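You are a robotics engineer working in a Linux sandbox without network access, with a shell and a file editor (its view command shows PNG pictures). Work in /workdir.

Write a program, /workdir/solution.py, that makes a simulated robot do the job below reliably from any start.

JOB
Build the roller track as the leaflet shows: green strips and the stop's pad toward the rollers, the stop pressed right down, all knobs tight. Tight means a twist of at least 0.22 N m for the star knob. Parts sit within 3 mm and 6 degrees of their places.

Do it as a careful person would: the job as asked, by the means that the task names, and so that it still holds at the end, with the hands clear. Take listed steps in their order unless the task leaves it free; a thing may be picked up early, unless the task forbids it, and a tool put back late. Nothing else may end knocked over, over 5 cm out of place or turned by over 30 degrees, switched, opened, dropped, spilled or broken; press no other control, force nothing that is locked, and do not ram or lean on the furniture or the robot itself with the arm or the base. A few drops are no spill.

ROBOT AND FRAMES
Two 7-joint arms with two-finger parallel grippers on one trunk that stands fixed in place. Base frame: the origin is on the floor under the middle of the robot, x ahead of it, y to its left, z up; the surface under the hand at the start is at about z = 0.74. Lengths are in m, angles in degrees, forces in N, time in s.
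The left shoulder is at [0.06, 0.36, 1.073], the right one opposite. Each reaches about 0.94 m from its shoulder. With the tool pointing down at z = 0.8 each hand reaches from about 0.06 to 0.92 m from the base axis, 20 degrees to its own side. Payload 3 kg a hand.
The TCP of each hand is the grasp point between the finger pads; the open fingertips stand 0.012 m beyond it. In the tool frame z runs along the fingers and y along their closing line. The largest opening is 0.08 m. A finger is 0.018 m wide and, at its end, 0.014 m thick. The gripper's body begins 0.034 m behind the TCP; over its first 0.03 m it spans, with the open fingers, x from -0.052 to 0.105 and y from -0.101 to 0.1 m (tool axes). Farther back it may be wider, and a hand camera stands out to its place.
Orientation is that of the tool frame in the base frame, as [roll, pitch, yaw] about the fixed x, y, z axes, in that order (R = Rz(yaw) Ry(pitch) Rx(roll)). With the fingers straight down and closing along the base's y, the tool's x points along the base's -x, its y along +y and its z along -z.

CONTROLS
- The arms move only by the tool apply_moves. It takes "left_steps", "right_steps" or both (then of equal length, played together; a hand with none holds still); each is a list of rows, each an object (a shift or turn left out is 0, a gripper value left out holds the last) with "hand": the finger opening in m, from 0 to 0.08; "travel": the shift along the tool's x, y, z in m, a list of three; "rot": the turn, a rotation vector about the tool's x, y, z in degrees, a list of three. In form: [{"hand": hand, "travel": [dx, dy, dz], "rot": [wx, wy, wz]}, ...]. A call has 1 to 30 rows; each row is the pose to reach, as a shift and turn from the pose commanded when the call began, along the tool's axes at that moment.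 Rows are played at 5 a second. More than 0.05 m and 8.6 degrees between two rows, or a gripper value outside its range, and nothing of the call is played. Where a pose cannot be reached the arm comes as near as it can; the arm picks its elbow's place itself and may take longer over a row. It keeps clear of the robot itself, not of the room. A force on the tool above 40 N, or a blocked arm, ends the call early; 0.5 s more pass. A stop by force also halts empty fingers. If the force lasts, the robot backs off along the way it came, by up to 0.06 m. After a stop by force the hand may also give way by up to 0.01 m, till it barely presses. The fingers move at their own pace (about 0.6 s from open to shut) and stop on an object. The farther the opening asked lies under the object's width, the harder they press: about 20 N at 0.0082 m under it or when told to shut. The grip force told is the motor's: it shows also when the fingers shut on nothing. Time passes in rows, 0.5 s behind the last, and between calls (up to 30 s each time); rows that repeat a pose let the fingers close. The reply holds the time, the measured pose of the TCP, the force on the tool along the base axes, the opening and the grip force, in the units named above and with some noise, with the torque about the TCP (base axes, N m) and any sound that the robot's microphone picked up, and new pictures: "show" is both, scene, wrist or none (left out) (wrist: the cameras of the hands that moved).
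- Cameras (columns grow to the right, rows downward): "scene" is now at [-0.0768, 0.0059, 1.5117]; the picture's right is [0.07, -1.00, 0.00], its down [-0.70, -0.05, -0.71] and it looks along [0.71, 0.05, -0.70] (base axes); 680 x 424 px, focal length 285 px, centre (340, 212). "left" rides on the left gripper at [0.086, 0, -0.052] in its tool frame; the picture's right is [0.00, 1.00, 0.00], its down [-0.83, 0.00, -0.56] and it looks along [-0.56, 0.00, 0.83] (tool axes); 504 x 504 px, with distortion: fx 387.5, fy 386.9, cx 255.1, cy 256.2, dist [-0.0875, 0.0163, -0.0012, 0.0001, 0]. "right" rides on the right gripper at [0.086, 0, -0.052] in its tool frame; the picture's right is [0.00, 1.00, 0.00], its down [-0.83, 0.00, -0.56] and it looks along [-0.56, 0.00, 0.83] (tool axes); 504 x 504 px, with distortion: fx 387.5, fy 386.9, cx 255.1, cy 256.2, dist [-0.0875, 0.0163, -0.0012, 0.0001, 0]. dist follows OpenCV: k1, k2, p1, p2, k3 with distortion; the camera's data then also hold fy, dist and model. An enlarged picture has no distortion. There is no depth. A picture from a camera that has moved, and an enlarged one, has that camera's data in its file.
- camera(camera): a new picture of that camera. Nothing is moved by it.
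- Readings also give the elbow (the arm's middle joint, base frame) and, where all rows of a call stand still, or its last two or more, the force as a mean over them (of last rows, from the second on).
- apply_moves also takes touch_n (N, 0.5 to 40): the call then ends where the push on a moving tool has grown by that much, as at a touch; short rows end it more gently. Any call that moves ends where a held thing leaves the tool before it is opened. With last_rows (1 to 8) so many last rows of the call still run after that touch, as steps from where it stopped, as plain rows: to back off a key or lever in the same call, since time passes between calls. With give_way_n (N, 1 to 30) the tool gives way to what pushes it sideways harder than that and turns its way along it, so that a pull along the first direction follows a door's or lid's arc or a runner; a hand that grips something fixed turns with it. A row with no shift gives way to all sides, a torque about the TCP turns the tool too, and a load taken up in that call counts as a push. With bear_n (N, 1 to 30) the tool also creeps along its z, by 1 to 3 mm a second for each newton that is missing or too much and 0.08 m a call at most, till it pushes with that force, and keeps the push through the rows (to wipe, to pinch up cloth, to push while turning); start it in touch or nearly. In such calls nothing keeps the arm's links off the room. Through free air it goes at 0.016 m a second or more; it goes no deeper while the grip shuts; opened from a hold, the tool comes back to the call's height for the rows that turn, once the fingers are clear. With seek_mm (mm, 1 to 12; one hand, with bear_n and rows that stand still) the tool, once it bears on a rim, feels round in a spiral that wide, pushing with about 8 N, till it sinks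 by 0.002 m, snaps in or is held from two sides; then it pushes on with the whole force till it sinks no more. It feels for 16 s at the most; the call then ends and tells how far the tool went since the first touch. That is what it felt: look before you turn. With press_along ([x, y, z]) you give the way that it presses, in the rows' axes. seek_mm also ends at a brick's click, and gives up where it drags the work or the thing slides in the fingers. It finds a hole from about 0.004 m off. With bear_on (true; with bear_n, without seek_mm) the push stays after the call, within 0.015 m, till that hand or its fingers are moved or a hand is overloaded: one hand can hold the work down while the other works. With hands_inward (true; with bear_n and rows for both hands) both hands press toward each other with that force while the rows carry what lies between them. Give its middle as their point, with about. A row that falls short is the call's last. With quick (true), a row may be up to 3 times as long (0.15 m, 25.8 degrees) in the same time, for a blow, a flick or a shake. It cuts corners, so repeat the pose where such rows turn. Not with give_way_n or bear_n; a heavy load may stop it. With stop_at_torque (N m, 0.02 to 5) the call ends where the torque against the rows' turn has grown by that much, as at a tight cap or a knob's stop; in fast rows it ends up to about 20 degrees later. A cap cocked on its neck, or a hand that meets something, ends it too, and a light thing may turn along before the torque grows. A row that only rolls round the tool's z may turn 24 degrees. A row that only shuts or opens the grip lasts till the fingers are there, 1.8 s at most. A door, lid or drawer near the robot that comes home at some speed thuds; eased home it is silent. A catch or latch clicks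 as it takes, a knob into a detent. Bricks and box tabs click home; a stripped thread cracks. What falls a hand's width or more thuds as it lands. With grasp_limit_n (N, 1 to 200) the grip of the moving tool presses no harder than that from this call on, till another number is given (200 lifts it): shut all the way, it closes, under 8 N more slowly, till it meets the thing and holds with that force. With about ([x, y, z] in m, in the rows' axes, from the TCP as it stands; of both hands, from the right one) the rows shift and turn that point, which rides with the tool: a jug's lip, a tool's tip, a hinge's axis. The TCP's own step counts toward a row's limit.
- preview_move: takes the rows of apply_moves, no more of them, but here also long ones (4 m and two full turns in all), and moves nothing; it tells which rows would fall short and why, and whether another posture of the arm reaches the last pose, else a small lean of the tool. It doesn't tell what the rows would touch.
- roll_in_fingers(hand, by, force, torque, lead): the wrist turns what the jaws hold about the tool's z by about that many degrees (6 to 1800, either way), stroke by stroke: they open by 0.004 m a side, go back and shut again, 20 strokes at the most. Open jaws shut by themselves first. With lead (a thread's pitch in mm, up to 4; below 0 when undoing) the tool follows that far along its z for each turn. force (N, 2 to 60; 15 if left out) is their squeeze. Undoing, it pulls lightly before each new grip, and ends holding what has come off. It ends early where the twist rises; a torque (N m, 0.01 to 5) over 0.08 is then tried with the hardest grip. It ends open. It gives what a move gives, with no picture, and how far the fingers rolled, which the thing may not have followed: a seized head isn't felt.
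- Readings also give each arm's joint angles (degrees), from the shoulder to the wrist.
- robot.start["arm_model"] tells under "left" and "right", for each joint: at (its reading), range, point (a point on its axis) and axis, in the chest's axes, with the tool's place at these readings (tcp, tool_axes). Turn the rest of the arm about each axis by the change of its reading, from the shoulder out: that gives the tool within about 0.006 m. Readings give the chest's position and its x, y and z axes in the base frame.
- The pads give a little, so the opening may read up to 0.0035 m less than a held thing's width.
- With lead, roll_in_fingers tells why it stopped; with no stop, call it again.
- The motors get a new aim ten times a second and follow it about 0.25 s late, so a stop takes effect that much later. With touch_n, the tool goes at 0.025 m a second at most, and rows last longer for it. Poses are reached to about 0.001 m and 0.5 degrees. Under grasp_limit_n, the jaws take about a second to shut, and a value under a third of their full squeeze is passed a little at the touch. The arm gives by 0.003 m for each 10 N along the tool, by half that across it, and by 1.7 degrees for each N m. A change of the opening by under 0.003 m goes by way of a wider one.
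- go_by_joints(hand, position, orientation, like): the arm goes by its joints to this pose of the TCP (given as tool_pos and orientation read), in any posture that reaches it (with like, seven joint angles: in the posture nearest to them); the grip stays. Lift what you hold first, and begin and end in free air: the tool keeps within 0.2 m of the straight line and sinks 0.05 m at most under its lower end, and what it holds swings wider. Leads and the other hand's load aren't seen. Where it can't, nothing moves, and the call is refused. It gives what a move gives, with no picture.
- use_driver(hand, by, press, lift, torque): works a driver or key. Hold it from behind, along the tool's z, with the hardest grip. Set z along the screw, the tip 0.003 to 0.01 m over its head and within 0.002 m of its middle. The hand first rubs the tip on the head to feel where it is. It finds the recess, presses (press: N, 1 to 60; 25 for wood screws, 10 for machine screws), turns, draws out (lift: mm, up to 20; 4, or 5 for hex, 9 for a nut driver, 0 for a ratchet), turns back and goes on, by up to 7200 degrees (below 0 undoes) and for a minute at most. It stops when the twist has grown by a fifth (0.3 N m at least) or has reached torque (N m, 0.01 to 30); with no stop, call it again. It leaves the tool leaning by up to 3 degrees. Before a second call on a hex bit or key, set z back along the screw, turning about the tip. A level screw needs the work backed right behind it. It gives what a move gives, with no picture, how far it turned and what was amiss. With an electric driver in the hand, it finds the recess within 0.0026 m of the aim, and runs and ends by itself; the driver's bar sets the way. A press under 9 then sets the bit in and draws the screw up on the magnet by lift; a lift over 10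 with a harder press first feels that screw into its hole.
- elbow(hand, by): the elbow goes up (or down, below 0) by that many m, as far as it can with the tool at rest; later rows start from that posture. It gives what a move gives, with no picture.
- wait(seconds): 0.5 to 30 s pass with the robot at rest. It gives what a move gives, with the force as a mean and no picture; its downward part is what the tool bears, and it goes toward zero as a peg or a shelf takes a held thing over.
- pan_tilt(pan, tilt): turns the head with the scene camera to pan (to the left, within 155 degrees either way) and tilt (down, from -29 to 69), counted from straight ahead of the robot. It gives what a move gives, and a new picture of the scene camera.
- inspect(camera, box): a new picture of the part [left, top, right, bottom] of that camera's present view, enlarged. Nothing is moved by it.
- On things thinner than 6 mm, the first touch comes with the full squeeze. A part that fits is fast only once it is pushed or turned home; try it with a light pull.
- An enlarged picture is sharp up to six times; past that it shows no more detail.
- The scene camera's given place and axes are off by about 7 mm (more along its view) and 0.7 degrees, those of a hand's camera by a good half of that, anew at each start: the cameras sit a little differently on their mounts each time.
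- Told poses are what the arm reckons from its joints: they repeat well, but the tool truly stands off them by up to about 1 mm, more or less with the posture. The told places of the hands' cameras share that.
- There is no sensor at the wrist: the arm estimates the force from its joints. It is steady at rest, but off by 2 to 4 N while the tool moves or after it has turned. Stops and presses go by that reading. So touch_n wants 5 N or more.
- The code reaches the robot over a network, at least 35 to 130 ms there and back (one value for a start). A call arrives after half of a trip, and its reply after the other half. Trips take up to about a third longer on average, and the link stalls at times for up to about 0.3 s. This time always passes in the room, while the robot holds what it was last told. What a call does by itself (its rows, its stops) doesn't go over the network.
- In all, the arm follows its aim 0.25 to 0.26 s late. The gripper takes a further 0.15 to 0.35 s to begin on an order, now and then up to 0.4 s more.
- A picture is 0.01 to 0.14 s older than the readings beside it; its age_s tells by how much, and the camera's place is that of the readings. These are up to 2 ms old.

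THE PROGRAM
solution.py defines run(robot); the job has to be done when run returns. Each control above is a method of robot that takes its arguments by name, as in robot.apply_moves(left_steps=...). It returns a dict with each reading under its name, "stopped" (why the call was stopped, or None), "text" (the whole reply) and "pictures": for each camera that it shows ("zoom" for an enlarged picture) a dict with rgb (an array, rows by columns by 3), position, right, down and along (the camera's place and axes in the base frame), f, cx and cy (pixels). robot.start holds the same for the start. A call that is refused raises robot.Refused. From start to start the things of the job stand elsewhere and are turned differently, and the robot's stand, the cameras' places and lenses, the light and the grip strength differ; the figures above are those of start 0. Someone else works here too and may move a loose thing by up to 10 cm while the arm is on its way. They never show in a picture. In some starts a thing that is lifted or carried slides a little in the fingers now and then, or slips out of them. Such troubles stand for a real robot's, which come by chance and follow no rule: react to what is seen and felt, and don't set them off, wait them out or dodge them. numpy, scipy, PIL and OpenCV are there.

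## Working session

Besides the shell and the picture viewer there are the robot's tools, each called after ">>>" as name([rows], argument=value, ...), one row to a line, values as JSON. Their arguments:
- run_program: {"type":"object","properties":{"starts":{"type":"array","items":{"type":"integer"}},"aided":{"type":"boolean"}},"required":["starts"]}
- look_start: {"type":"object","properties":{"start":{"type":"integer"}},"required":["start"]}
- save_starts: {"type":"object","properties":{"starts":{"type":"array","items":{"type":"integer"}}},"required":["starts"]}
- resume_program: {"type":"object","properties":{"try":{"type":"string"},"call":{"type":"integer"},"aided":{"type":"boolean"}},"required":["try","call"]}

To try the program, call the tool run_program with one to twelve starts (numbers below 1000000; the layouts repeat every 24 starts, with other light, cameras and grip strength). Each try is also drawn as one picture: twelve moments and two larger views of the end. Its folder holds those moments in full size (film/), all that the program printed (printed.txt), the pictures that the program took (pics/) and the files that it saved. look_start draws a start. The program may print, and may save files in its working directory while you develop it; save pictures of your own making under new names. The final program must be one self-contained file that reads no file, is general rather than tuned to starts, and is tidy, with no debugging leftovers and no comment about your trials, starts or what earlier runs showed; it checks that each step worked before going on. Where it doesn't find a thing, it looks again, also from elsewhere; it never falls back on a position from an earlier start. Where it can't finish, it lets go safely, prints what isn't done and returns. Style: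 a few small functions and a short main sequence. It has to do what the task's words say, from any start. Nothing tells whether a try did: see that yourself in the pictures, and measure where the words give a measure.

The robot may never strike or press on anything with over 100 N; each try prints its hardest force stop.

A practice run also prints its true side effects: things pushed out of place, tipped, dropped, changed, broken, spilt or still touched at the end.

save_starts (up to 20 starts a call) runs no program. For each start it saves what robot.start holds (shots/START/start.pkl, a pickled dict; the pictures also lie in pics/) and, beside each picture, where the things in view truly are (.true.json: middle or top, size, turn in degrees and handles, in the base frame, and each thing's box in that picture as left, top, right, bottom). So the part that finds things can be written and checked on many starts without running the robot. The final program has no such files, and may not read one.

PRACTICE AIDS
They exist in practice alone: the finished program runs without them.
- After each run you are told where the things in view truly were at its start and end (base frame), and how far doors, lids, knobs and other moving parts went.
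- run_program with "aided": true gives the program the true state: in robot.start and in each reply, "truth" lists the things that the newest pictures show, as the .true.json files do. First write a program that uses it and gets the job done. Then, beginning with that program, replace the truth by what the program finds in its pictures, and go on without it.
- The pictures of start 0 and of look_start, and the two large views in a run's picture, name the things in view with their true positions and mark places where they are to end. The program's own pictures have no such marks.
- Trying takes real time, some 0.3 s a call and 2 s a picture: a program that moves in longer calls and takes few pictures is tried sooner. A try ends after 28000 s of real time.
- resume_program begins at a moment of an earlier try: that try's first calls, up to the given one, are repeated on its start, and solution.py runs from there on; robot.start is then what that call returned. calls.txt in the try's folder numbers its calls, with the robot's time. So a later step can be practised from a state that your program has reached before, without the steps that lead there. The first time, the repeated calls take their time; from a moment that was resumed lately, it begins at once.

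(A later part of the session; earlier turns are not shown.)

>>> run_program(starts=[108,109,110,111,112,113,114,115,116,117,118,119])

```text
start 108: the program ran to its end; ended at 2181 s after 1044 calls; force stops 0; side effects: none; picture: runs/043_start108/film.png
truly, at the start (base frame, m): steel roller middle [0.727, 0.357, 0.76], turned -64.0 degrees; steel roller middle [0.777, 0.253, 0.76], turned -64.0 degrees; steel roller middle [0.736, -0.241, 0.76], turned -90.0 degrees; steel roller middle [0.736, -0.299, 0.76], turned -90.0 degrees; brake roller middle [0.752, 0.305, 0.76], turned -64.0 degrees; steel roller middle [0.736, -0.357, 0.76], turned -90.0 degrees; guide rail middle [0.583, 0.222, 0.75], turned -84.0 degrees; guide rail middle [0.579, -0.21, 0.75], turned -100.0 degrees; star knob middle [0.613, -0.427, 0.751], turned -117.0 degrees; star knob middle [0.707, -0.458, 0.751], turned -110.0 degrees; star knob middle [0.794, -0.426, 0.751], turned -94.0 degrees; star knob middle [0.941, -0.35, 0.751], turned -54.0 degrees; end stop middle [0.626, 0.451, 0.766], turned -73.0 degrees; roller cradle middle [0.736, -0.299, 0.749], turned -90.0 degrees; roller cradle middle [0.752, 0.305, 0.749], turned -64.0 degrees
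truly, at the end (base frame, m): steel roller middle [0.827, 0.096, 0.78], turned -90.0 degrees; steel roller middle [0.827, 0.152, 0.78], turned -90.0 degrees; steel roller middle [0.827, -0.128, 0.78], turned -90.0 degrees; steel roller middle [0.827, -0.016, 0.78], turned -90.0 degrees; brake roller middle [0.828, -0.072, 0.78], turned -90.0 degrees; steel roller middle [0.828, 0.04, 0.78], turned -90.0 degrees; guide rail middle [0.903, 0.012, 0.8], turned 90.0 degrees; guide rail middle [0.751, 0.011, 0.8], turned -90.0 degrees; star knob middle [0.906, 0.124, 0.821], turned -61.0 degrees; star knob middle [0.906, -0.1, 0.821], turned 36.0 degrees; star knob middle [0.748, -0.1, 0.821], turned 8.0 degrees; star knob middle [0.748, 0.124, 0.821], turned -26.0 degrees; end stop middle [0.827, -0.174, 0.802], turned -90.0 degrees; roller cradle middle [0.73, -0.296, 0.749], turned -90.0 degrees; roller cradle middle [0.752, 0.305, 0.749], turned -64.0 degrees
fit_roller: stopped in row 8 (right hand): the held thing left the tool; the commanded pose is now the measured one
pass_stop: the stop isn't seen where it should be
pass_knob: the knob has slipped out
pass_knob: the knob has slipped out
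start_knob: stopped in row 27 (right hand): the held thing left the tool; the commanded pose is now the measured one
start_knob: stopped in row 30 (right hand): the held thing left the tool; the commanded pose is now the measured one
start_knob: stopped in row 16 (right hand): the held thing left the tool; the commanded pose is now the measured one
The roller track is built.

start 109: the program ran to its end; ended at 1923 s after 1000 calls; force stops 0; side effects: none; picture: runs/043_start109/film.png
truly, at the start (base frame, m): steel roller middle [0.83, 0.347, 0.76], turned -98.0 degrees; steel roller middle [0.815, 0.232, 0.76], turned -98.0 degrees; steel roller middle [0.807, -0.245, 0.76], turned -89.0 degrees; steel roller middle [0.808, -0.303, 0.76], turned -89.0 degrees; brake roller middle [0.823, 0.289, 0.76], turned -98.0 degrees; steel roller middle [0.809, -0.361, 0.76], turned -89.0 degrees; guide rail middle [0.665, 0.17, 0.75], turned -95.0 degrees; guide rail middle [0.595, -0.246, 0.75], turned -76.0 degrees; star knob middle [0.64, -0.474, 0.751], turned -78.0 degrees; star knob middle [0.695, -0.332, 0.751], turned -79.0 degrees; star knob middle [0.7, -0.453, 0.751], turned -87.0 degrees; star knob middle [0.878, -0.458, 0.751], turned -94.0 degrees; end stop middle [0.64, 0.385, 0.766], turned -120.0 degrees; roller cradle middle [0.823, 0.289, 0.749], turned -98.0 degrees
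truly, at the end (base frame, m): steel roller middle [0.827, 0.152, 0.78], turned -90.0 degrees; steel roller middle [0.826, 0.095, 0.78], turned -90.0 degrees; steel roller middle [0.828, -0.128, 0.78], turned -90.0 degrees; steel roller middle [0.828, -0.016, 0.78], turned -90.0 degrees; brake roller middle [0.828, -0.072, 0.78], turned -90.0 degrees; steel roller middle [0.826, 0.04, 0.78], turned -90.0 degrees; guide rail middle [0.903, 0.012, 0.8], turned 90.0 degrees; guide rail middle [0.751, 0.012, 0.8], turned -90.0 degrees; star knob middle [0.906, 0.124, 0.821], turned -122.0 degrees; star knob middle [0.748, -0.1, 0.821], turned 33.0 degrees; star knob middle [0.748, 0.124, 0.821], turned -86.0 degrees; star knob middle [0.906, -0.1, 0.821], turned -87.0 degrees; end stop middle [0.827, -0.174, 0.802], turned -90.0 degrees; roller cradle middle [0.808, -0.304, 0.749], turned -89.0 degrees; roller cradle middle [0.823, 0.29, 0.749], turned -98.0 degrees
fit_near_rail: stopped in row 7 (right hand): the held thing left the tool; the commanded pose is now the measured one
start_knob: the knob's thread hasn't taken
start_knob: the knob's thread hasn't taken
start_knob: the knob's thread hasn't taken
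start_knob: the knob's thread hasn't taken
The roller track is built.

start 110: the program ran to its end; ended at 1809 s after 952 calls; force stops 0; side effects: none; picture: runs/043_start110/film.png
truly, at the start (base frame, m): steel roller middle [0.727, 0.377, 0.76], turned -96.0 degrees; steel roller middle [0.715, 0.261, 0.76], turned -96.0 degrees; steel roller middle [0.778, -0.238, 0.76], turned -90.0 degrees; steel roller middle [0.778, -0.296, 0.76], turned -90.0 degrees; brake roller middle [0.721, 0.319, 0.76], turned -96.0 degrees; steel roller middle [0.778, -0.354, 0.76], turned -90.0 degrees; guide rail middle [0.578, 0.272, 0.75], turned -92.0 degrees; guide rail middle [0.579, -0.267, 0.75], turned -85.0 degrees; star knob middle [0.667, -0.431, 0.751], turned -118.0 degrees; star knob middle [0.683, -0.486, 0.751], turned -90.0 degrees; star knob middle [0.739, -0.432, 0.751], turned -102.0 degrees; star knob middle [0.856, -0.434, 0.751], turned -69.0 degrees; end stop middle [0.755, 0.492, 0.766], turned -99.0 degrees; roller cradle middle [0.721, 0.319, 0.749], turned -96.0 degrees; roller cradle middle [0.778, -0.296, 0.749], turned -90.0 degrees
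truly, at the end (base frame, m): steel roller middle [0.828, 0.152, 0.78], turned -90.0 degrees; steel roller middle [0.828, 0.096, 0.78], turned -90.0 degrees; steel roller middle [0.828, -0.016, 0.78], turned 90.0 degrees; steel roller middle [0.827, -0.128, 0.78], turned -90.0 degrees; brake roller middle [0.828, -0.072, 0.78], turned -90.0 degrees; steel roller middle [0.828, 0.04, 0.78], turned -90.0 degrees; guide rail middle [0.904, 0.012, 0.8], turned 90.0 degrees; guide rail middle [0.751, 0.012, 0.8], turned -90.0 degrees; star knob middle [0.906, 0.124, 0.821], turned 173.0 degrees; star knob middle [0.748, -0.1, 0.821], turned 60.0 degrees; star knob middle [0.748, 0.124, 0.821], turned -88.0 degrees; star knob middle [0.906, -0.1, 0.821], turned -35.0 degrees; end stop middle [0.827, -0.174, 0.802], turned -90.0 degrees; roller cradle middle [0.721, 0.321, 0.749], turned -96.0 degrees; roller cradle middle [0.781, -0.299, 0.749], turned -90.0 degrees
fit_roller: the fingers don't get round the steel roller
fit_near_rail: the fingers don't get round the rail
The roller track is built.

start 111: the program ran to its end; ended at 1963 s after 998 calls; force stops 0; side effects: none; picture: runs/043_start111/film.png
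truly, at the start (base frame, m): steel roller middle [0.786, 0.357, 0.76], turned -89.0 degrees; steel roller middle [0.788, 0.241, 0.76], turned -89.0 degrees; steel roller middle [0.778, -0.254, 0.76], turned -99.0 degrees; steel roller middle [0.769, -0.311, 0.76], turned -99.0 degrees; brake roller middle [0.787, 0.299, 0.76], turned -89.0 degrees; steel roller middle [0.76, -0.369, 0.76], turned -99.0 degrees; guide rail middle [0.652, 0.247, 0.75], turned -93.0 degrees; guide rail middle [0.559, -0.24, 0.75], turned -91.0 degrees; star knob middle [0.646, -0.473, 0.751], turned -70.0 degrees; star knob middle [0.815, -0.5, 0.751], turned -93.0 degrees; star knob middle [0.902, -0.371, 0.751], turned -55.0 degrees; star knob middle [0.752, -0.486, 0.751], turned -100.0 degrees; end stop middle [0.802, 0.476, 0.766], turned -98.0 degrees; roller cradle middle [0.787, 0.299, 0.749], turned -89.0 degrees; roller cradle middle [0.769, -0.311, 0.749], turned -99.0 degrees
truly, at the end (base frame, m): steel roller middle [0.827, 0.096, 0.78], turned -90.0 degrees; steel roller middle [0.828, 0.152, 0.78], turned -90.0 degrees; steel roller middle [0.828, -0.128, 0.78], turned -90.0 degrees; steel roller middle [0.827, -0.016, 0.78], turned -90.0 degrees; brake roller middle [0.827, -0.072, 0.78], turned -90.0 degrees; steel roller middle [0.827, 0.04, 0.78], turned -90.0 degrees; guide rail middle [0.903, 0.012, 0.8], turned 90.0 degrees; guide rail middle [0.751, 0.012, 0.8], turned -90.0 degrees; star knob middle [0.906, 0.124, 0.821], turned -124.0 degrees; star knob middle [0.748, 0.124, 0.821], turned -87.0 degrees; star knob middle [0.906, -0.1, 0.821], turned -44.0 degrees; star knob middle [0.748, -0.1, 0.821], turned 3.0 degrees; end stop middle [0.827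, -0.174, 0.802], turned -90.0 degrees; roller cradle middle [0.769, -0.311, 0.749], turned -99.0 degrees; roller cradle middle [0.787, 0.297, 0.749], turned -89.0 degrees
fit_stop: stopped in row 8 (right hand): the held thing left the tool; the commanded pose is now the measured one
fit_far_rail: stopped in row 11 (left hand): the held thing left the tool; the commanded pose is now the measured one
start_knob: stopped in row 16 (right hand): the held thing left the tool; the commanded pose is now the measured one
The roller track is built.

start 112: the program ran to its end; ended at 2030 s after 996 calls; force stops 0; side effects: none; picture: runs/043_start112/film.png
truly, at the start (base frame, m): steel roller middle [0.753, 0.361, 0.76], turned -72.0 degrees; steel roller middle [0.788, 0.25, 0.76], turned -72.0 degrees; steel roller middle [0.82, -0.259, 0.76], turned -88.0 degrees; steel roller middle [0.822, -0.317, 0.76], turned -88.0 degrees; brake roller middle [0.77, 0.306, 0.76], turned -72.0 degrees; steel roller middle [0.824, -0.375, 0.76], turned -88.0 degrees; guide rail middle [0.576, 0.266, 0.75], turned -86.0 degrees; guide rail middle [0.644, -0.235, 0.75], turned -64.0 degrees; star knob middle [0.668, -0.423, 0.751], turned -75.0 degrees; star knob middle [0.78, -0.507, 0.751], turned -96.0 degrees; star knob middle [0.781, -0.445, 0.751], turned -69.0 degrees; star knob middle [0.892, -0.491, 0.751], turned -56.0 degrees; end stop middle [0.772, 0.452, 0.766], turned -79.0 degrees; roller cradle middle [0.77, 0.306, 0.749], turned -72.0 degrees
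truly, at the end (base frame, m): steel roller middle [0.827, 0.096, 0.78], turned -90.0 degrees; steel roller middle [0.827, 0.152, 0.78], turned -90.0 degrees; steel roller middle [0.828, -0.129, 0.78], turned -90.0 degrees; steel roller middle [0.826, 0.04, 0.78], turned -90.0 degrees; brake roller middle [0.827, -0.072, 0.78], turned -90.0 degrees; steel roller middle [0.826, -0.016, 0.78], turned -90.0 degrees; guide rail middle [0.903, 0.012, 0.8], turned 90.0 degrees; guide rail middle [0.751, 0.012, 0.8], turned -90.0 degrees; star knob middle [0.906, 0.124, 0.821], turned -128.0 degrees; star knob middle [0.748, 0.124, 0.821], turned -88.0 degrees; star knob middle [0.748, -0.1, 0.821], turned -72.0 degrees; star knob middle [0.906, -0.1, 0.821], turned -37.0 degrees; end stop middle [0.827, -0.174, 0.802], turned -90.0 degrees; roller cradle middle [0.77, 0.306, 0.749], turned -73.0 degrees; roller cradle middle [0.823, -0.318, 0.749], turned -88.0 degrees
start_knob: the knob's thread hasn't taken
start_knob: stopped in row 8 (right hand): the held thing left the tool; the commanded pose is now the measured one
The roller track is built.

start 113: the program ran to its end; ended at 1732 s after 937 calls; force stops 0; side effects: none; picture: runs/043_start113/film.png
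truly, at the start (base frame, m): steel roller middle [0.731, 0.348, 0.76], turned -92.0 degrees; steel roller middle [0.727, 0.232, 0.76], turned -92.0 degrees; steel roller middle [0.713, -0.253, 0.76], turned -89.0 degrees; steel roller middle [0.714, -0.311, 0.76], turned -89.0 degrees; brake roller middle [0.729, 0.29, 0.76], turned -92.0 degrees; steel roller middle [0.715, -0.369, 0.76], turned -89.0 degrees; guide rail middle [0.588, 0.245, 0.75], turned -80.0 degrees; guide rail middle [0.582, -0.296, 0.75], turned -87.0 degrees; star knob middle [0.755, -0.508, 0.751], turned -82.0 degrees; star knob middle [0.723, -0.44, 0.751], turned -93.0 degrees; star knob middle [0.79, -0.435, 0.751], turned -58.0 degrees; star knob middle [0.919, -0.488, 0.751], turned -86.0 degrees; end stop middle [0.788, 0.441, 0.766], turned -83.0 degrees; roller cradle middle [0.729, 0.29, 0.749], turned -92.0 degrees; roller cradle middle [0.714, -0.311, 0.749], turned -89.0 degrees
truly, at the end (base frame, m): steel roller middle [0.826, 0.096, 0.78], turned -90.0 degrees; steel roller middle [0.828, 0.152, 0.78], turned -90.0 degrees; steel roller middle [0.827, -0.128, 0.78], turned -90.0 degrees; steel roller middle [0.826, 0.04, 0.78], turned -90.0 degrees; brake roller middle [0.827, -0.072, 0.78], turned -90.0 degrees; steel roller middle [0.828, -0.016, 0.78], turned -90.0 degrees; guide rail middle [0.904, 0.012, 0.8], turned 90.0 degrees; guide rail middle [0.751, 0.012, 0.8], turned -90.0 degrees; star knob middle [0.748, -0.1, 0.821], turned 62.0 degrees; star knob middle [0.906, 0.124, 0.821], turned 176.0 degrees; star knob middle [0.748, 0.124, 0.821], turned -24.0 degrees; star knob middle [0.906, -0.1, 0.821], turned -94.0 degrees; end stop middle [0.827,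 -0.174, 0.802], turned -90.0 degrees; roller cradle middle [0.714, -0.312, 0.749], turned -89.0 degrees; roller cradle middle [0.729, 0.291, 0.749], turned -92.0 degrees
The roller track is built.

start 114: the program ran to its end; ended at 1854 s after 964 calls; force stops 0; side effects: none; picture: runs/043_start114/film.png
truly, at the start (base frame, m): steel roller middle [0.821, 0.359, 0.76], turned -112.0 degrees; steel roller middle [0.777, 0.251, 0.76], turned -112.0 degrees; steel roller middle [0.768, -0.233, 0.76], turned -92.0 degrees; steel roller middle [0.767, -0.291, 0.76], turned -92.0 degrees; brake roller middle [0.799, 0.305, 0.76], turned -112.0 degrees; steel roller middle [0.765, -0.349, 0.76], turned -92.0 degrees; guide rail middle [0.555, 0.19, 0.75], turned -87.0 degrees; guide rail middle [0.566, -0.324, 0.75], turned -100.0 degrees; star knob middle [0.644, -0.383, 0.751], turned -64.0 degrees; star knob middle [0.733, -0.476, 0.751], turned -64.0 degrees; star knob middle [0.781, -0.414, 0.751], turned -83.0 degrees; star knob middle [0.919, -0.471, 0.751], turned -95.0 degrees; end stop middle [0.676, 0.469, 0.766], turned -76.0 degrees; roller cradle middle [0.767, -0.291, 0.749], turned -92.0 degrees
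truly, at the end (base frame, m): steel roller middle [0.828, 0.152, 0.78], turned -90.0 degrees; steel roller middle [0.827, 0.096, 0.78], turned -90.0 degrees; steel roller middle [0.827, -0.128, 0.78], turned 90.0 degrees; steel roller middle [0.827, -0.016, 0.78], turned -90.0 degrees; brake roller middle [0.828, -0.072, 0.78], turned -90.0 degrees; steel roller middle [0.828, 0.04, 0.78], turned -90.0 degrees; guide rail middle [0.903, 0.012, 0.8], turned 90.0 degrees; guide rail middle [0.75, 0.012, 0.8], turned -90.0 degrees; star knob middle [0.906, 0.124, 0.821], turned -122.0 degrees; star knob middle [0.748, -0.1, 0.821], turned 60.0 degrees; star knob middle [0.748, 0.124, 0.821], turned -84.0 degrees; star knob middle [0.906, -0.1, 0.821], turned -89.0 degrees; end stop middle [0.827, -0.174, 0.802], turned -90.0 degrees; roller cradle middle [0.767, -0.291, 0.749], turned -92.0 degrees; roller cradle middle [0.798, 0.305, 0.749], turned -112.0 degrees
start_knob: the knob's thread hasn't taken
The roller track is built.

start 115: the program ran to its end; ended at 1841 s after 953 calls; force stops 0; side effects: none; picture: runs/043_start115/film.png
truly, at the start (base frame, m): steel roller middle [0.854, 0.341, 0.76], turned -92.0 degrees; steel roller middle [0.85, 0.225, 0.76], turned -92.0 degrees; steel roller middle [0.751, -0.243, 0.76], turned -88.0 degrees; steel roller middle [0.753, -0.301, 0.76], turned -88.0 degrees; brake roller middle [0.852, 0.283, 0.76], turned -92.0 degrees; steel roller middle [0.755, -0.359, 0.76], turned -88.0 degrees; guide rail middle [0.65, 0.257, 0.75], turned -115.0 degrees; guide rail middle [0.59, -0.201, 0.75], turned -94.0 degrees; star knob middle [0.64, -0.399, 0.751], turned -73.0 degrees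; star knob middle [0.819, -0.503, 0.751], turned -90.0 degrees; star knob middle [0.766, -0.442, 0.751], turned -121.0 degrees; star knob middle [0.892, -0.373, 0.751], turned -96.0 degrees; end stop middle [0.775, 0.483, 0.766], turned -115.0 degrees; roller cradle middle [0.753, -0.301, 0.749], turned -88.0 degrees
truly, at the end (base frame, m): steel roller middle [0.826, 0.096, 0.78], turned -90.0 degrees; steel roller middle [0.828, 0.152, 0.78], turned -90.0 degrees; steel roller middle [0.827, -0.128, 0.78], turned -90.0 degrees; steel roller middle [0.828, 0.04, 0.78], turned -90.0 degrees; brake roller middle [0.828, -0.072, 0.78], turned -90.0 degrees; steel roller middle [0.827, -0.016, 0.78], turned -90.0 degrees; guide rail middle [0.903, 0.012, 0.8], turned 90.0 degrees; guide rail middle [0.751, 0.012, 0.8], turned -90.0 degrees; star knob middle [0.906, 0.124, 0.821], turned -122.0 degrees; star knob middle [0.748, 0.124, 0.821], turned -87.0 degrees; star knob middle [0.748, -0.1, 0.821], turned 8.0 degrees; star knob middle [0.906, -0.1, 0.821], turned -88.0 degrees; end stop middle [0.827, -0.174, 0.802], turned -90.0 degrees; roller cradle middle [0.753, -0.3, 0.749], turned -88.0 degrees; roller cradle middle [0.852, 0.282, 0.749], turned -92.0 degrees
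fit_far_rail: the rail isn't seen where it should be
fit_near_rail: the rail has moved
The roller track is built.

start 116: the program ran to its end; ended at 1748 s after 911 calls; force stops 0; side effects: none; picture: runs/043_start116/film.png
truly, at the start (base frame, m): steel roller middle [0.745, 0.354, 0.76], turned -104.0 degrees; steel roller middle [0.718, 0.241, 0.76], turned -104.0 degrees; steel roller middle [0.73, -0.248, 0.76], turned -77.0 degrees; steel roller middle [0.744, -0.305, 0.76], turned -77.0 degrees; brake roller middle [0.732, 0.298, 0.76], turned -104.0 degrees; steel roller middle [0.757, -0.361, 0.76], turned -77.0 degrees; guide rail middle [0.586, 0.297, 0.75], turned -82.0 degrees; guide rail middle [0.577, -0.276, 0.75], turned -102.0 degrees; star knob middle [0.725, -0.512, 0.751], turned -89.0 degrees; star knob middle [0.778, -0.508, 0.751], turned -85.0 degrees; star knob middle [0.724, -0.448, 0.751], turned -56.0 degrees; star knob middle [0.889, -0.433, 0.751], turned -90.0 degrees; end stop middle [0.785, 0.461, 0.766], turned -87.0 degrees; roller cradle middle [0.732, 0.298, 0.749], turned -104.0 degrees; roller cradle middle [0.744, -0.305, 0.749], turned -77.0 degrees
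truly, at the end (base frame, m): steel roller middle [0.827, 0.152, 0.78], turned -90.0 degrees; steel roller middle [0.827, 0.096, 0.78], turned -90.0 degrees; steel roller middle [0.828, 0.04, 0.78], turned -90.0 degrees; steel roller middle [0.827, -0.017, 0.78], turned -90.0 degrees; brake roller middle [0.827, -0.072, 0.78], turned -90.0 degrees; steel roller middle [0.827, -0.129, 0.78], turned -90.0 degrees; guide rail middle [0.904, 0.012, 0.8], turned 90.0 degrees; guide rail middle [0.75, 0.012, 0.8], turned -90.0 degrees; star knob middle [0.748, -0.1, 0.821], turned 62.0 degrees; star knob middle [0.906, -0.1, 0.821], turned -87.0 degrees; star knob middle [0.906, 0.124, 0.821], turned -118.0 degrees; star knob middle [0.748, 0.124, 0.821], turned -90.0 degrees; end stop middle [0.827, -0.174, 0.802], turned -90.0 degrees; roller cradle middle [0.743, -0.303, 0.749], turned -77.0 degrees; roller cradle middle [0.731, 0.294, 0.749], turned -103.0 degrees
fit_roller: the red roller has moved
The roller track is built.

start 117: the program ran to its end; ended at 1801 s after 968 calls; force stops 0; side effects: none; picture: runs/043_start117/film.png
truly, at the start (base frame, m): steel roller middle [0.826, 0.362, 0.76], turned -85.0 degrees; steel roller middle [0.836, 0.246, 0.76], turned -85.0 degrees; steel roller middle [0.761, -0.268, 0.76], turned -94.0 degrees; steel roller middle [0.757, -0.326, 0.76], turned -94.0 degrees; brake roller middle [0.831, 0.304, 0.76], turned -85.0 degrees; steel roller middle [0.752, -0.384, 0.76], turned -94.0 degrees; guide rail middle [0.598, 0.162, 0.75], turned -85.0 degrees; guide rail middle [0.608, -0.324, 0.75], turned -91.0 degrees; star knob middle [0.542, -0.401, 0.751], turned -86.0 degrees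; star knob middle [0.71, -0.481, 0.751], turned -113.0 degrees; star knob middle [0.782, -0.46, 0.751], turned -67.0 degrees; star knob middle [0.897, -0.337, 0.751], turned -57.0 degrees; end stop middle [0.626, 0.372, 0.766], turned -83.0 degrees; roller cradle middle [0.831, 0.304, 0.749], turned -85.0 degrees; roller cradle middle [0.757, -0.326, 0.749], turned -94.0 degrees
truly, at the end (base frame, m): steel roller middle [0.828, 0.096, 0.78], turned -90.0 degrees; steel roller middle [0.825, 0.152, 0.78], turned -90.0 degrees; steel roller middle [0.827, -0.128, 0.78], turned -90.0 degrees; steel roller middle [0.827, -0.016, 0.78], turned -90.0 degrees; brake roller middle [0.826, -0.072, 0.78], turned -90.0 degrees; steel roller middle [0.828, 0.04, 0.78], turned -90.0 degrees; guide rail middle [0.903, 0.011, 0.8], turned 90.0 degrees; guide rail middle [0.751, 0.012, 0.8], turned -90.0 degrees; star knob middle [0.906, 0.124, 0.821], turned -123.0 degrees; star knob middle [0.748, -0.1, 0.821], turned 7.0 degrees; star knob middle [0.748, 0.124, 0.821], turned -33.0 degrees; star knob middle [0.906, -0.1, 0.821], turned -34.0 degrees; end stop middle [0.827, -0.174, 0.802], turned -90.0 degrees; roller cradle middle [0.757, -0.327, 0.749], turned -94.0 degrees; roller cradle middle [0.831, 0.306, 0.749], turned -85.0 degrees
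fit_roller: stopped in row 8 (left hand): the held thing left the tool; the commanded pose is now the measured one
fit_roller: stopped in row 8 (left hand): the held thing left the tool; the commanded pose is now the measured one
fit_roller: stopped in row 7 (right hand): the held thing left the tool; the commanded pose is now the measured one
fit_far_rail: the rail isn't seen where it should be
The roller track is built.

start 118: the program ran to its end; ended at 1756 s after 968 calls; force stops 0; side effects: none; picture: runs/043_start118/film.png
truly, at the start (base frame, m): steel roller middle [0.765, 0.347, 0.76], turned -103.0 degrees; steel roller middle [0.74, 0.233, 0.76], turned -103.0 degrees; steel roller middle [0.713, -0.239, 0.76], turned -88.0 degrees; steel roller middle [0.716, -0.297, 0.76], turned -88.0 degrees; brake roller middle [0.752, 0.29, 0.76], turned -103.0 degrees; steel roller middle [0.718, -0.354, 0.76], turned -88.0 degrees; guide rail middle [0.595, 0.322, 0.75], turned -76.0 degrees; guide rail middle [0.593, -0.272, 0.75], turned -94.0 degrees; star knob middle [0.752, -0.518, 0.751], turned -60.0 degrees; star knob middle [0.856, -0.343, 0.751], turned -70.0 degrees; star knob middle [0.914, -0.323, 0.751], turned -71.0 degrees; star knob middle [0.809, -0.427, 0.751], turned -75.0 degrees; end stop middle [0.784, 0.456, 0.766], turned -58.0 degrees; roller cradle middle [0.752, 0.29, 0.749], turned -103.0 degrees; roller cradle middle [0.716, -0.297, 0.749], turned -88.0 degrees
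truly, at the end (base frame, m): steel roller middle [0.828, 0.152, 0.78], turned -90.0 degrees; steel roller middle [0.827, 0.096, 0.78], turned -90.0 degrees; steel roller middle [0.827, -0.129, 0.78], turned -90.0 degrees; steel roller middle [0.828, 0.04, 0.78], turned -90.0 degrees; brake roller middle [0.827, -0.073, 0.78], turned -90.0 degrees; steel roller middle [0.827, -0.016, 0.78], turned -90.0 degrees; guide rail middle [0.904, 0.012, 0.8], turned 90.0 degrees; guide rail middle [0.751, 0.012, 0.8], turned -90.0 degrees; star knob middle [0.906, 0.124, 0.821], turned -123.0 degrees; star knob middle [0.748, 0.124, 0.821], turned -84.0 degrees; star knob middle [0.906, -0.1, 0.821], turned -90.0 degrees; star knob middle [0.748, -0.1, 0.821], turned 61.0 degrees; end stop middle [0.827, -0.174, 0.802], turned -90.0 degrees; roller cradle middle [0.716, -0.297, 0.749], turned -88.0 degrees; roller cradle middle [0.753, 0.292, 0.749], turned -103.0 degrees
fit_near_rail: the rail doesn't go into its place
The roller track is built.

start 119: the program ran to its end; ended at 1777 s after 946 calls; force stops 0; side effects: none; picture: runs/043_start119/film.png
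truly, at the start (base frame, m): steel roller middle [0.842, 0.346, 0.76], turned -96.0 degrees; steel roller middle [0.83, 0.23, 0.76], turned -96.0 degrees; steel roller middle [0.854, -0.248, 0.76], turned -92.0 degrees; steel roller middle [0.852, -0.306, 0.76], turned -92.0 degrees; brake roller middle [0.836, 0.288, 0.76], turned -96.0 degrees; steel roller middle [0.851, -0.364, 0.76], turned -92.0 degrees; guide rail middle [0.662, 0.193, 0.75], turned -107.0 degrees; guide rail middle [0.613, -0.258, 0.75], turned -104.0 degrees; star knob middle [0.736, -0.515, 0.751], turned -126.0 degrees; star knob middle [0.722, -0.454, 0.751], turned -119.0 degrees; star knob middle [0.661, -0.467, 0.751], turned -56.0 degrees; star knob middle [0.89, -0.487, 0.751], turned -72.0 degrees; end stop middle [0.822, 0.458, 0.766], turned -59.0 degrees; roller cradle middle [0.836, 0.288, 0.749], turned -96.0 degrees
truly, at the end (base frame, m): steel roller middle [0.826, 0.096, 0.78], turned -90.0 degrees; steel roller middle [0.827, 0.152, 0.78], turned -90.0 degrees; steel roller middle [0.827, -0.016, 0.78], turned -90.0 degrees; steel roller middle [0.828, -0.128, 0.78], turned -90.0 degrees; brake roller middle [0.828, -0.072, 0.78], turned -90.0 degrees; steel roller middle [0.828, 0.04, 0.78], turned -90.0 degrees; guide rail middle [0.903, 0.012, 0.8], turned 90.0 degrees; guide rail middle [0.751, 0.012, 0.8], turned -90.0 degrees; star knob middle [0.906, -0.1, 0.821], turned -95.0 degrees; star knob middle [0.748, -0.1, 0.821], turned 2.0 degrees; star knob middle [0.906, 0.124, 0.821], turned -122.0 degrees; star knob middle [0.748, 0.124, 0.821], turned -90.0 degrees; end stop middle [0.827, -0.174, 0.802], turned -90.0 degrees; roller cradle middle [0.836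, 0.288, 0.749], turned -96.0 degrees; roller cradle middle [0.852, -0.307, 0.749], turned -92.0 degrees
The roller track is built.
```

```bash
cd /workdir; for d in runs/043_*; do grep TORQUE $d/log.txt | sed "s/^TORQUE/${d: -3}/"; done
```

```text
108 15 -0.3:-0.14 shut w32.6 23N -0.1:+0.15 0.4:+0.16 1.0:+0.39 2.1:+0.34 3.4:+0.00 open 4.0:+0.00 moved 0.5
108 17 -0.2:+0.05 shut w32.5 24N 0.4:-0.20 1.1:-0.08 1.4:-0.25 2.7:-0.15 3.9:-0.05 open 3.9:-0.05 moved -1.3
108 19 -0.1:+0.08 shut w32.6 24N 0.1:+0.00 0.8:+0.03 1.5:+0.14 2.4:+0.13 3.6:+0.03 open 3.6:-0.02 moved 0.9
108 21 -0.1:+0.22 shut w32.5 24N 0.5:+0.08 1.1:-0.21 1.7:-0.02 2.6:-0.13 4.2:+0.23 open 4.2:+0.17 moved -0.4
109 15 0.3:+0.13 shut w33.3 27N 0.3:-0.01 0.6:+0.36 1.3:+0.48 2.4:+0.40 3.8:+0.19 open 3.9:+0.30 moved 0.1
109 17 -0.0:-0.07 shut w32.5 26N 0.2:-0.22 0.8:-0.09 1.4:-0.18 2.4:-0.32 4.1:-0.07 open 4.2:+0.05 moved -0.4
109 19 -0.1:+0.13 shut w32.5 27N -0.4:+0.37 0.1:+0.35 0.8:+0.32 1.8:+0.46 3.4:+0.32 open 3.3:+0.25 moved 1.3
109 21 -0.2:+0.11 shut w33.3 27N -0.1:+0.25 0.6:+0.18 1.4:+0.44 2.2:+0.21 3.5:+0.42 open 3.6:+0.30 moved -0.1
110 15 -0.2:+0.02 shut w32.3 37N 0.1:-0.17 0.5:-0.08 1.5:-0.16 2.4:+0.11 3.7:-0.45 open 3.7:-0.02 moved -0.5
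110 17 -0.1:-0.20 shut w33.1 37N -0.1:-0.25 0.3:-0.15 1.1:-0.01 2.0:+0.10 3.7:-0.15 open 3.7:-0.19 moved -0.5
110 19 -0.1:+0.09 shut w32.3 36N -0.6:+0.23 -0.1:+0.63 0.4:+0.66 1.5:+0.67 3.0:+0.52 open 3.0:+0.09 moved 0.9
110 21 -0.1:-0.11 shut w32.3 37N -0.5:-0.03 -0.1:+0.14 0.3:+0.12 1.5:+0.11 3.0:+0.36 open 3.5:-0.07 moved 0.2
111 15 -0.1:-0.17 shut w33.0 41N -0.1:+0.00 0.3:+0.29 0.7:+0.18 1.7:+0.24 3.3:+0.36 open 4.0:-0.14 moved -0.1
111 17 -0.1:+0.08 shut w32.3 41N 0.2:-0.25 1.0:-0.12 1.4:+0.02 2.4:-0.09 3.7:-0.44 open 3.8:-0.09 moved -1.5
111 19 -0.2:+0.06 shut w32.3 40N -0.5:+0.51 0.0:+0.07 0.8:+0.24 1.8:+0.19 3.3:+0.32 open 3.9:-0.09 moved 2.1
111 21 -0.1:-0.14 shut w33.0 41N 0.0:-0.30 0.0:+0.15 0.7:+0.19 1.7:+0.22 3.4:+0.02 open 4.1:-0.17 moved 0.7
112 15 -0.1:-0.18 shut w33.1 43N 0.3:-0.34 0.5:+0.04 1.1:+0.02 2.3:+0.21 3.6:+0.19 open 4.2:-0.08 moved 0.2
112 17 -0.4:+0.02 shut w32.4 43N -0.7:+0.29 -0.2:+0.48 0.6:+0.50 1.5:+0.55 2.8:+0.52 open 2.7:+0.07 moved 0.9
112 19 -0.1:-0.01 shut w32.2 43N -0.6:+0.35 -0.1:+0.44 0.8:+0.35 1.7:+0.29 3.1:+0.52 open 3.1:+0.31 moved 2.0
112 21 -0.2:-0.02 shut w32.4 43N -0.5:+0.24 -0.3:+0.45 0.3:+0.33 1.2:+0.47 3.1:+0.34 open 3.7:-0.06 moved 1.5
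113 15 -0.1:-0.19 shut w32.2 37N 0.2:-0.58 1.0:-0.43 1.5:-0.35 2.7:-0.41 3.9:-0.27 open 4.0:-0.27 moved 0.2
113 17 -0.2:-0.04 shut w33.1 37N -0.2:+0.15 0.1:+0.06 0.8:+0.19 1.8:+0.07 3.7:+0.11 open 3.8:-0.02 moved -0.5
113 19 -0.1:-0.01 shut w32.4 37N 0.1:-0.30 0.9:-0.13 1.7:+0.11 2.6:-0.28 4.1:-0.17 open 4.1:+0.08 moved -0.2
113 21 0.1:-0.05 shut w33.1 37N 0.1:+0.08 0.4:+0.17 1.2:+0.15 2.2:+0.12 3.5:+0.19 open 3.5:+0.02 moved 0.6
114 15 0.1:-0.03 shut w33.2 31N 0.1:-0.03 0.4:+0.16 1.2:+0.19 2.0:+0.14 3.7:+0.19 open 3.7:-0.01 moved -0.3
114 17 0.1:-0.09 shut w33.2 31N 0.1:+0.18 0.5:-0.07 1.3:+0.34 2.2:+0.22 3.7:+0.06 open 3.8:+0.01 moved -0.6
114 19 -0.1:+0.08 shut w32.4 32N -0.4:+0.02 0.2:+0.21 0.7:+0.47 1.9:+0.22 3.4:+0.48 open 3.3:+0.10 moved 1.8
114 21 -0.0:+0.00 shut w33.2 31N -0.1:+0.08 -0.0:+0.28 0.8:+0.34 2.0:+0.30 3.6:+0.22 open 3.7:+0.16 moved 1.8
115 15 -0.2:-0.10 shut w33.0 32N 0.2:-0.22 0.3:+0.15 1.0:+0.07 2.2:+0.17 3.5:+0.29 open 4.0:-0.05 moved -0.2
115 17 0.1:+0.06 shut w32.6 32N 0.3:-0.12 1.1:-0.13 1.9:-0.05 2.6:+0.06 4.2:-0.11 open 4.2:+0.05 moved -0.2
115 19 -0.1:-0.17 shut w32.3 32N -0.5:+0.12 0.0:+0.28 0.9:+0.29 1.9:+0.22 3.3:+0.11 open 3.2:-0.04 moved 0.3
115 21 -0.3:+0.01 shut w33.3 32N -0.4:+0.06 0.4:+0.16 1.1:+0.30 2.0:+0.32 3.3:+0.30 open 4.2:+0.21 moved -0.0
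116 15 -0.1:-0.07 shut w33.3 28N -0.1:-0.06 0.4:+0.18 0.9:-0.05 2.1:-0.18 3.4:-0.05 open 3.8:-0.17 moved 0.1
116 17 0.0:-0.15 shut w33.3 28N 0.0:-0.25 0.4:+0.13 1.2:-0.05 2.1:-0.04 3.6:+0.12 open 4.1:+0.03 moved -1.0
116 19 -0.4:-0.16 shut w32.7 28N -0.7:+0.24 -0.2:-0.05 0.4:-0.04 1.5:+0.12 3.0:+0.25 open 3.6:-0.15 moved 0.4
116 21 -0.0:+0.13 shut w33.3 28N -0.0:+0.08 0.2:+0.13 0.9:+0.22 2.1:+0.29 3.4:+0.31 open 3.7:+0.01 moved -0.4
117 15 -0.7:-0.01 shut w33.3 28N -0.7:+0.10 0.1:+0.21 0.6:+0.27 1.8:+0.17 3.5:-0.10 open 3.5:-0.05 moved -1.2
117 17 0.1:-0.11 shut w32.4 28N 0.4:-0.27 1.1:+0.15 1.4:-0.21 2.6:-0.27 3.7:+0.15 open 3.8:-0.14 moved -1.5
117 19 0.0:-0.13 shut w32.4 28N 0.3:-0.24 0.9:-0.30 1.6:-0.32 2.3:-0.57 4.0:-0.29 open 4.1:-0.21 moved -1.0
117 21 -0.1:-0.13 shut w32.4 28N -0.4:-0.06 0.1:+0.40 0.9:+0.13 1.9:+0.31 3.3:+0.28 open 3.8:-0.12 moved 0.7
118 15 -0.0:-0.04 shut w33.4 28N -0.0:-0.26 0.4:+0.09 1.3:+0.12 2.1:+0.28 3.9:+0.13 open 3.9:+0.04 moved -0.1
118 17 -0.3:-0.29 shut w33.4 28N -0.2:-0.20 0.4:-0.14 1.1:-0.06 2.0:-0.17 3.4:-0.04 open 3.5:-0.24 moved -0.6
118 19 -0.2:-0.09 shut w32.4 28N -0.3:+0.19 0.1:+0.34 0.8:+0.35 1.8:+0.17 3.5:+0.43 open 4.0:-0.10 moved 1.2
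118 21 0.2:+0.01 shut w33.4 28N 0.1:+0.11 0.4:+0.00 1.0:+0.34 2.1:+0.11 3.9:+0.33 open 3.9:+0.12 moved -0.7
119 15 -0.2:+0.17 shut w32.9 38N -0.2:+0.33 0.2:+0.43 0.9:+0.38 1.7:+0.25 3.5:+0.43 open 3.5:+0.17 moved -0.3
119 17 -0.1:+0.10 shut w32.2 38N 0.2:+0.14 0.9:-0.04 1.4:-0.02 2.6:+0.00 3.9:+0.06 open 4.0:+0.03 moved 0.2
119 19 -0.1:-0.24 shut w32.5 38N -0.3:+0.15 0.1:+0.37 0.8:+0.04 1.8:+0.01 3.3:-0.06 open 3.2:-0.31 moved 0.3
119 21 -0.2:-0.17 shut w32.9 38N -0.2:-0.15 -0.1:-0.08 1.0:-0.01 2.0:+0.25 3.4:+0.25 open 3.9:-0.08 moved -0.2
```

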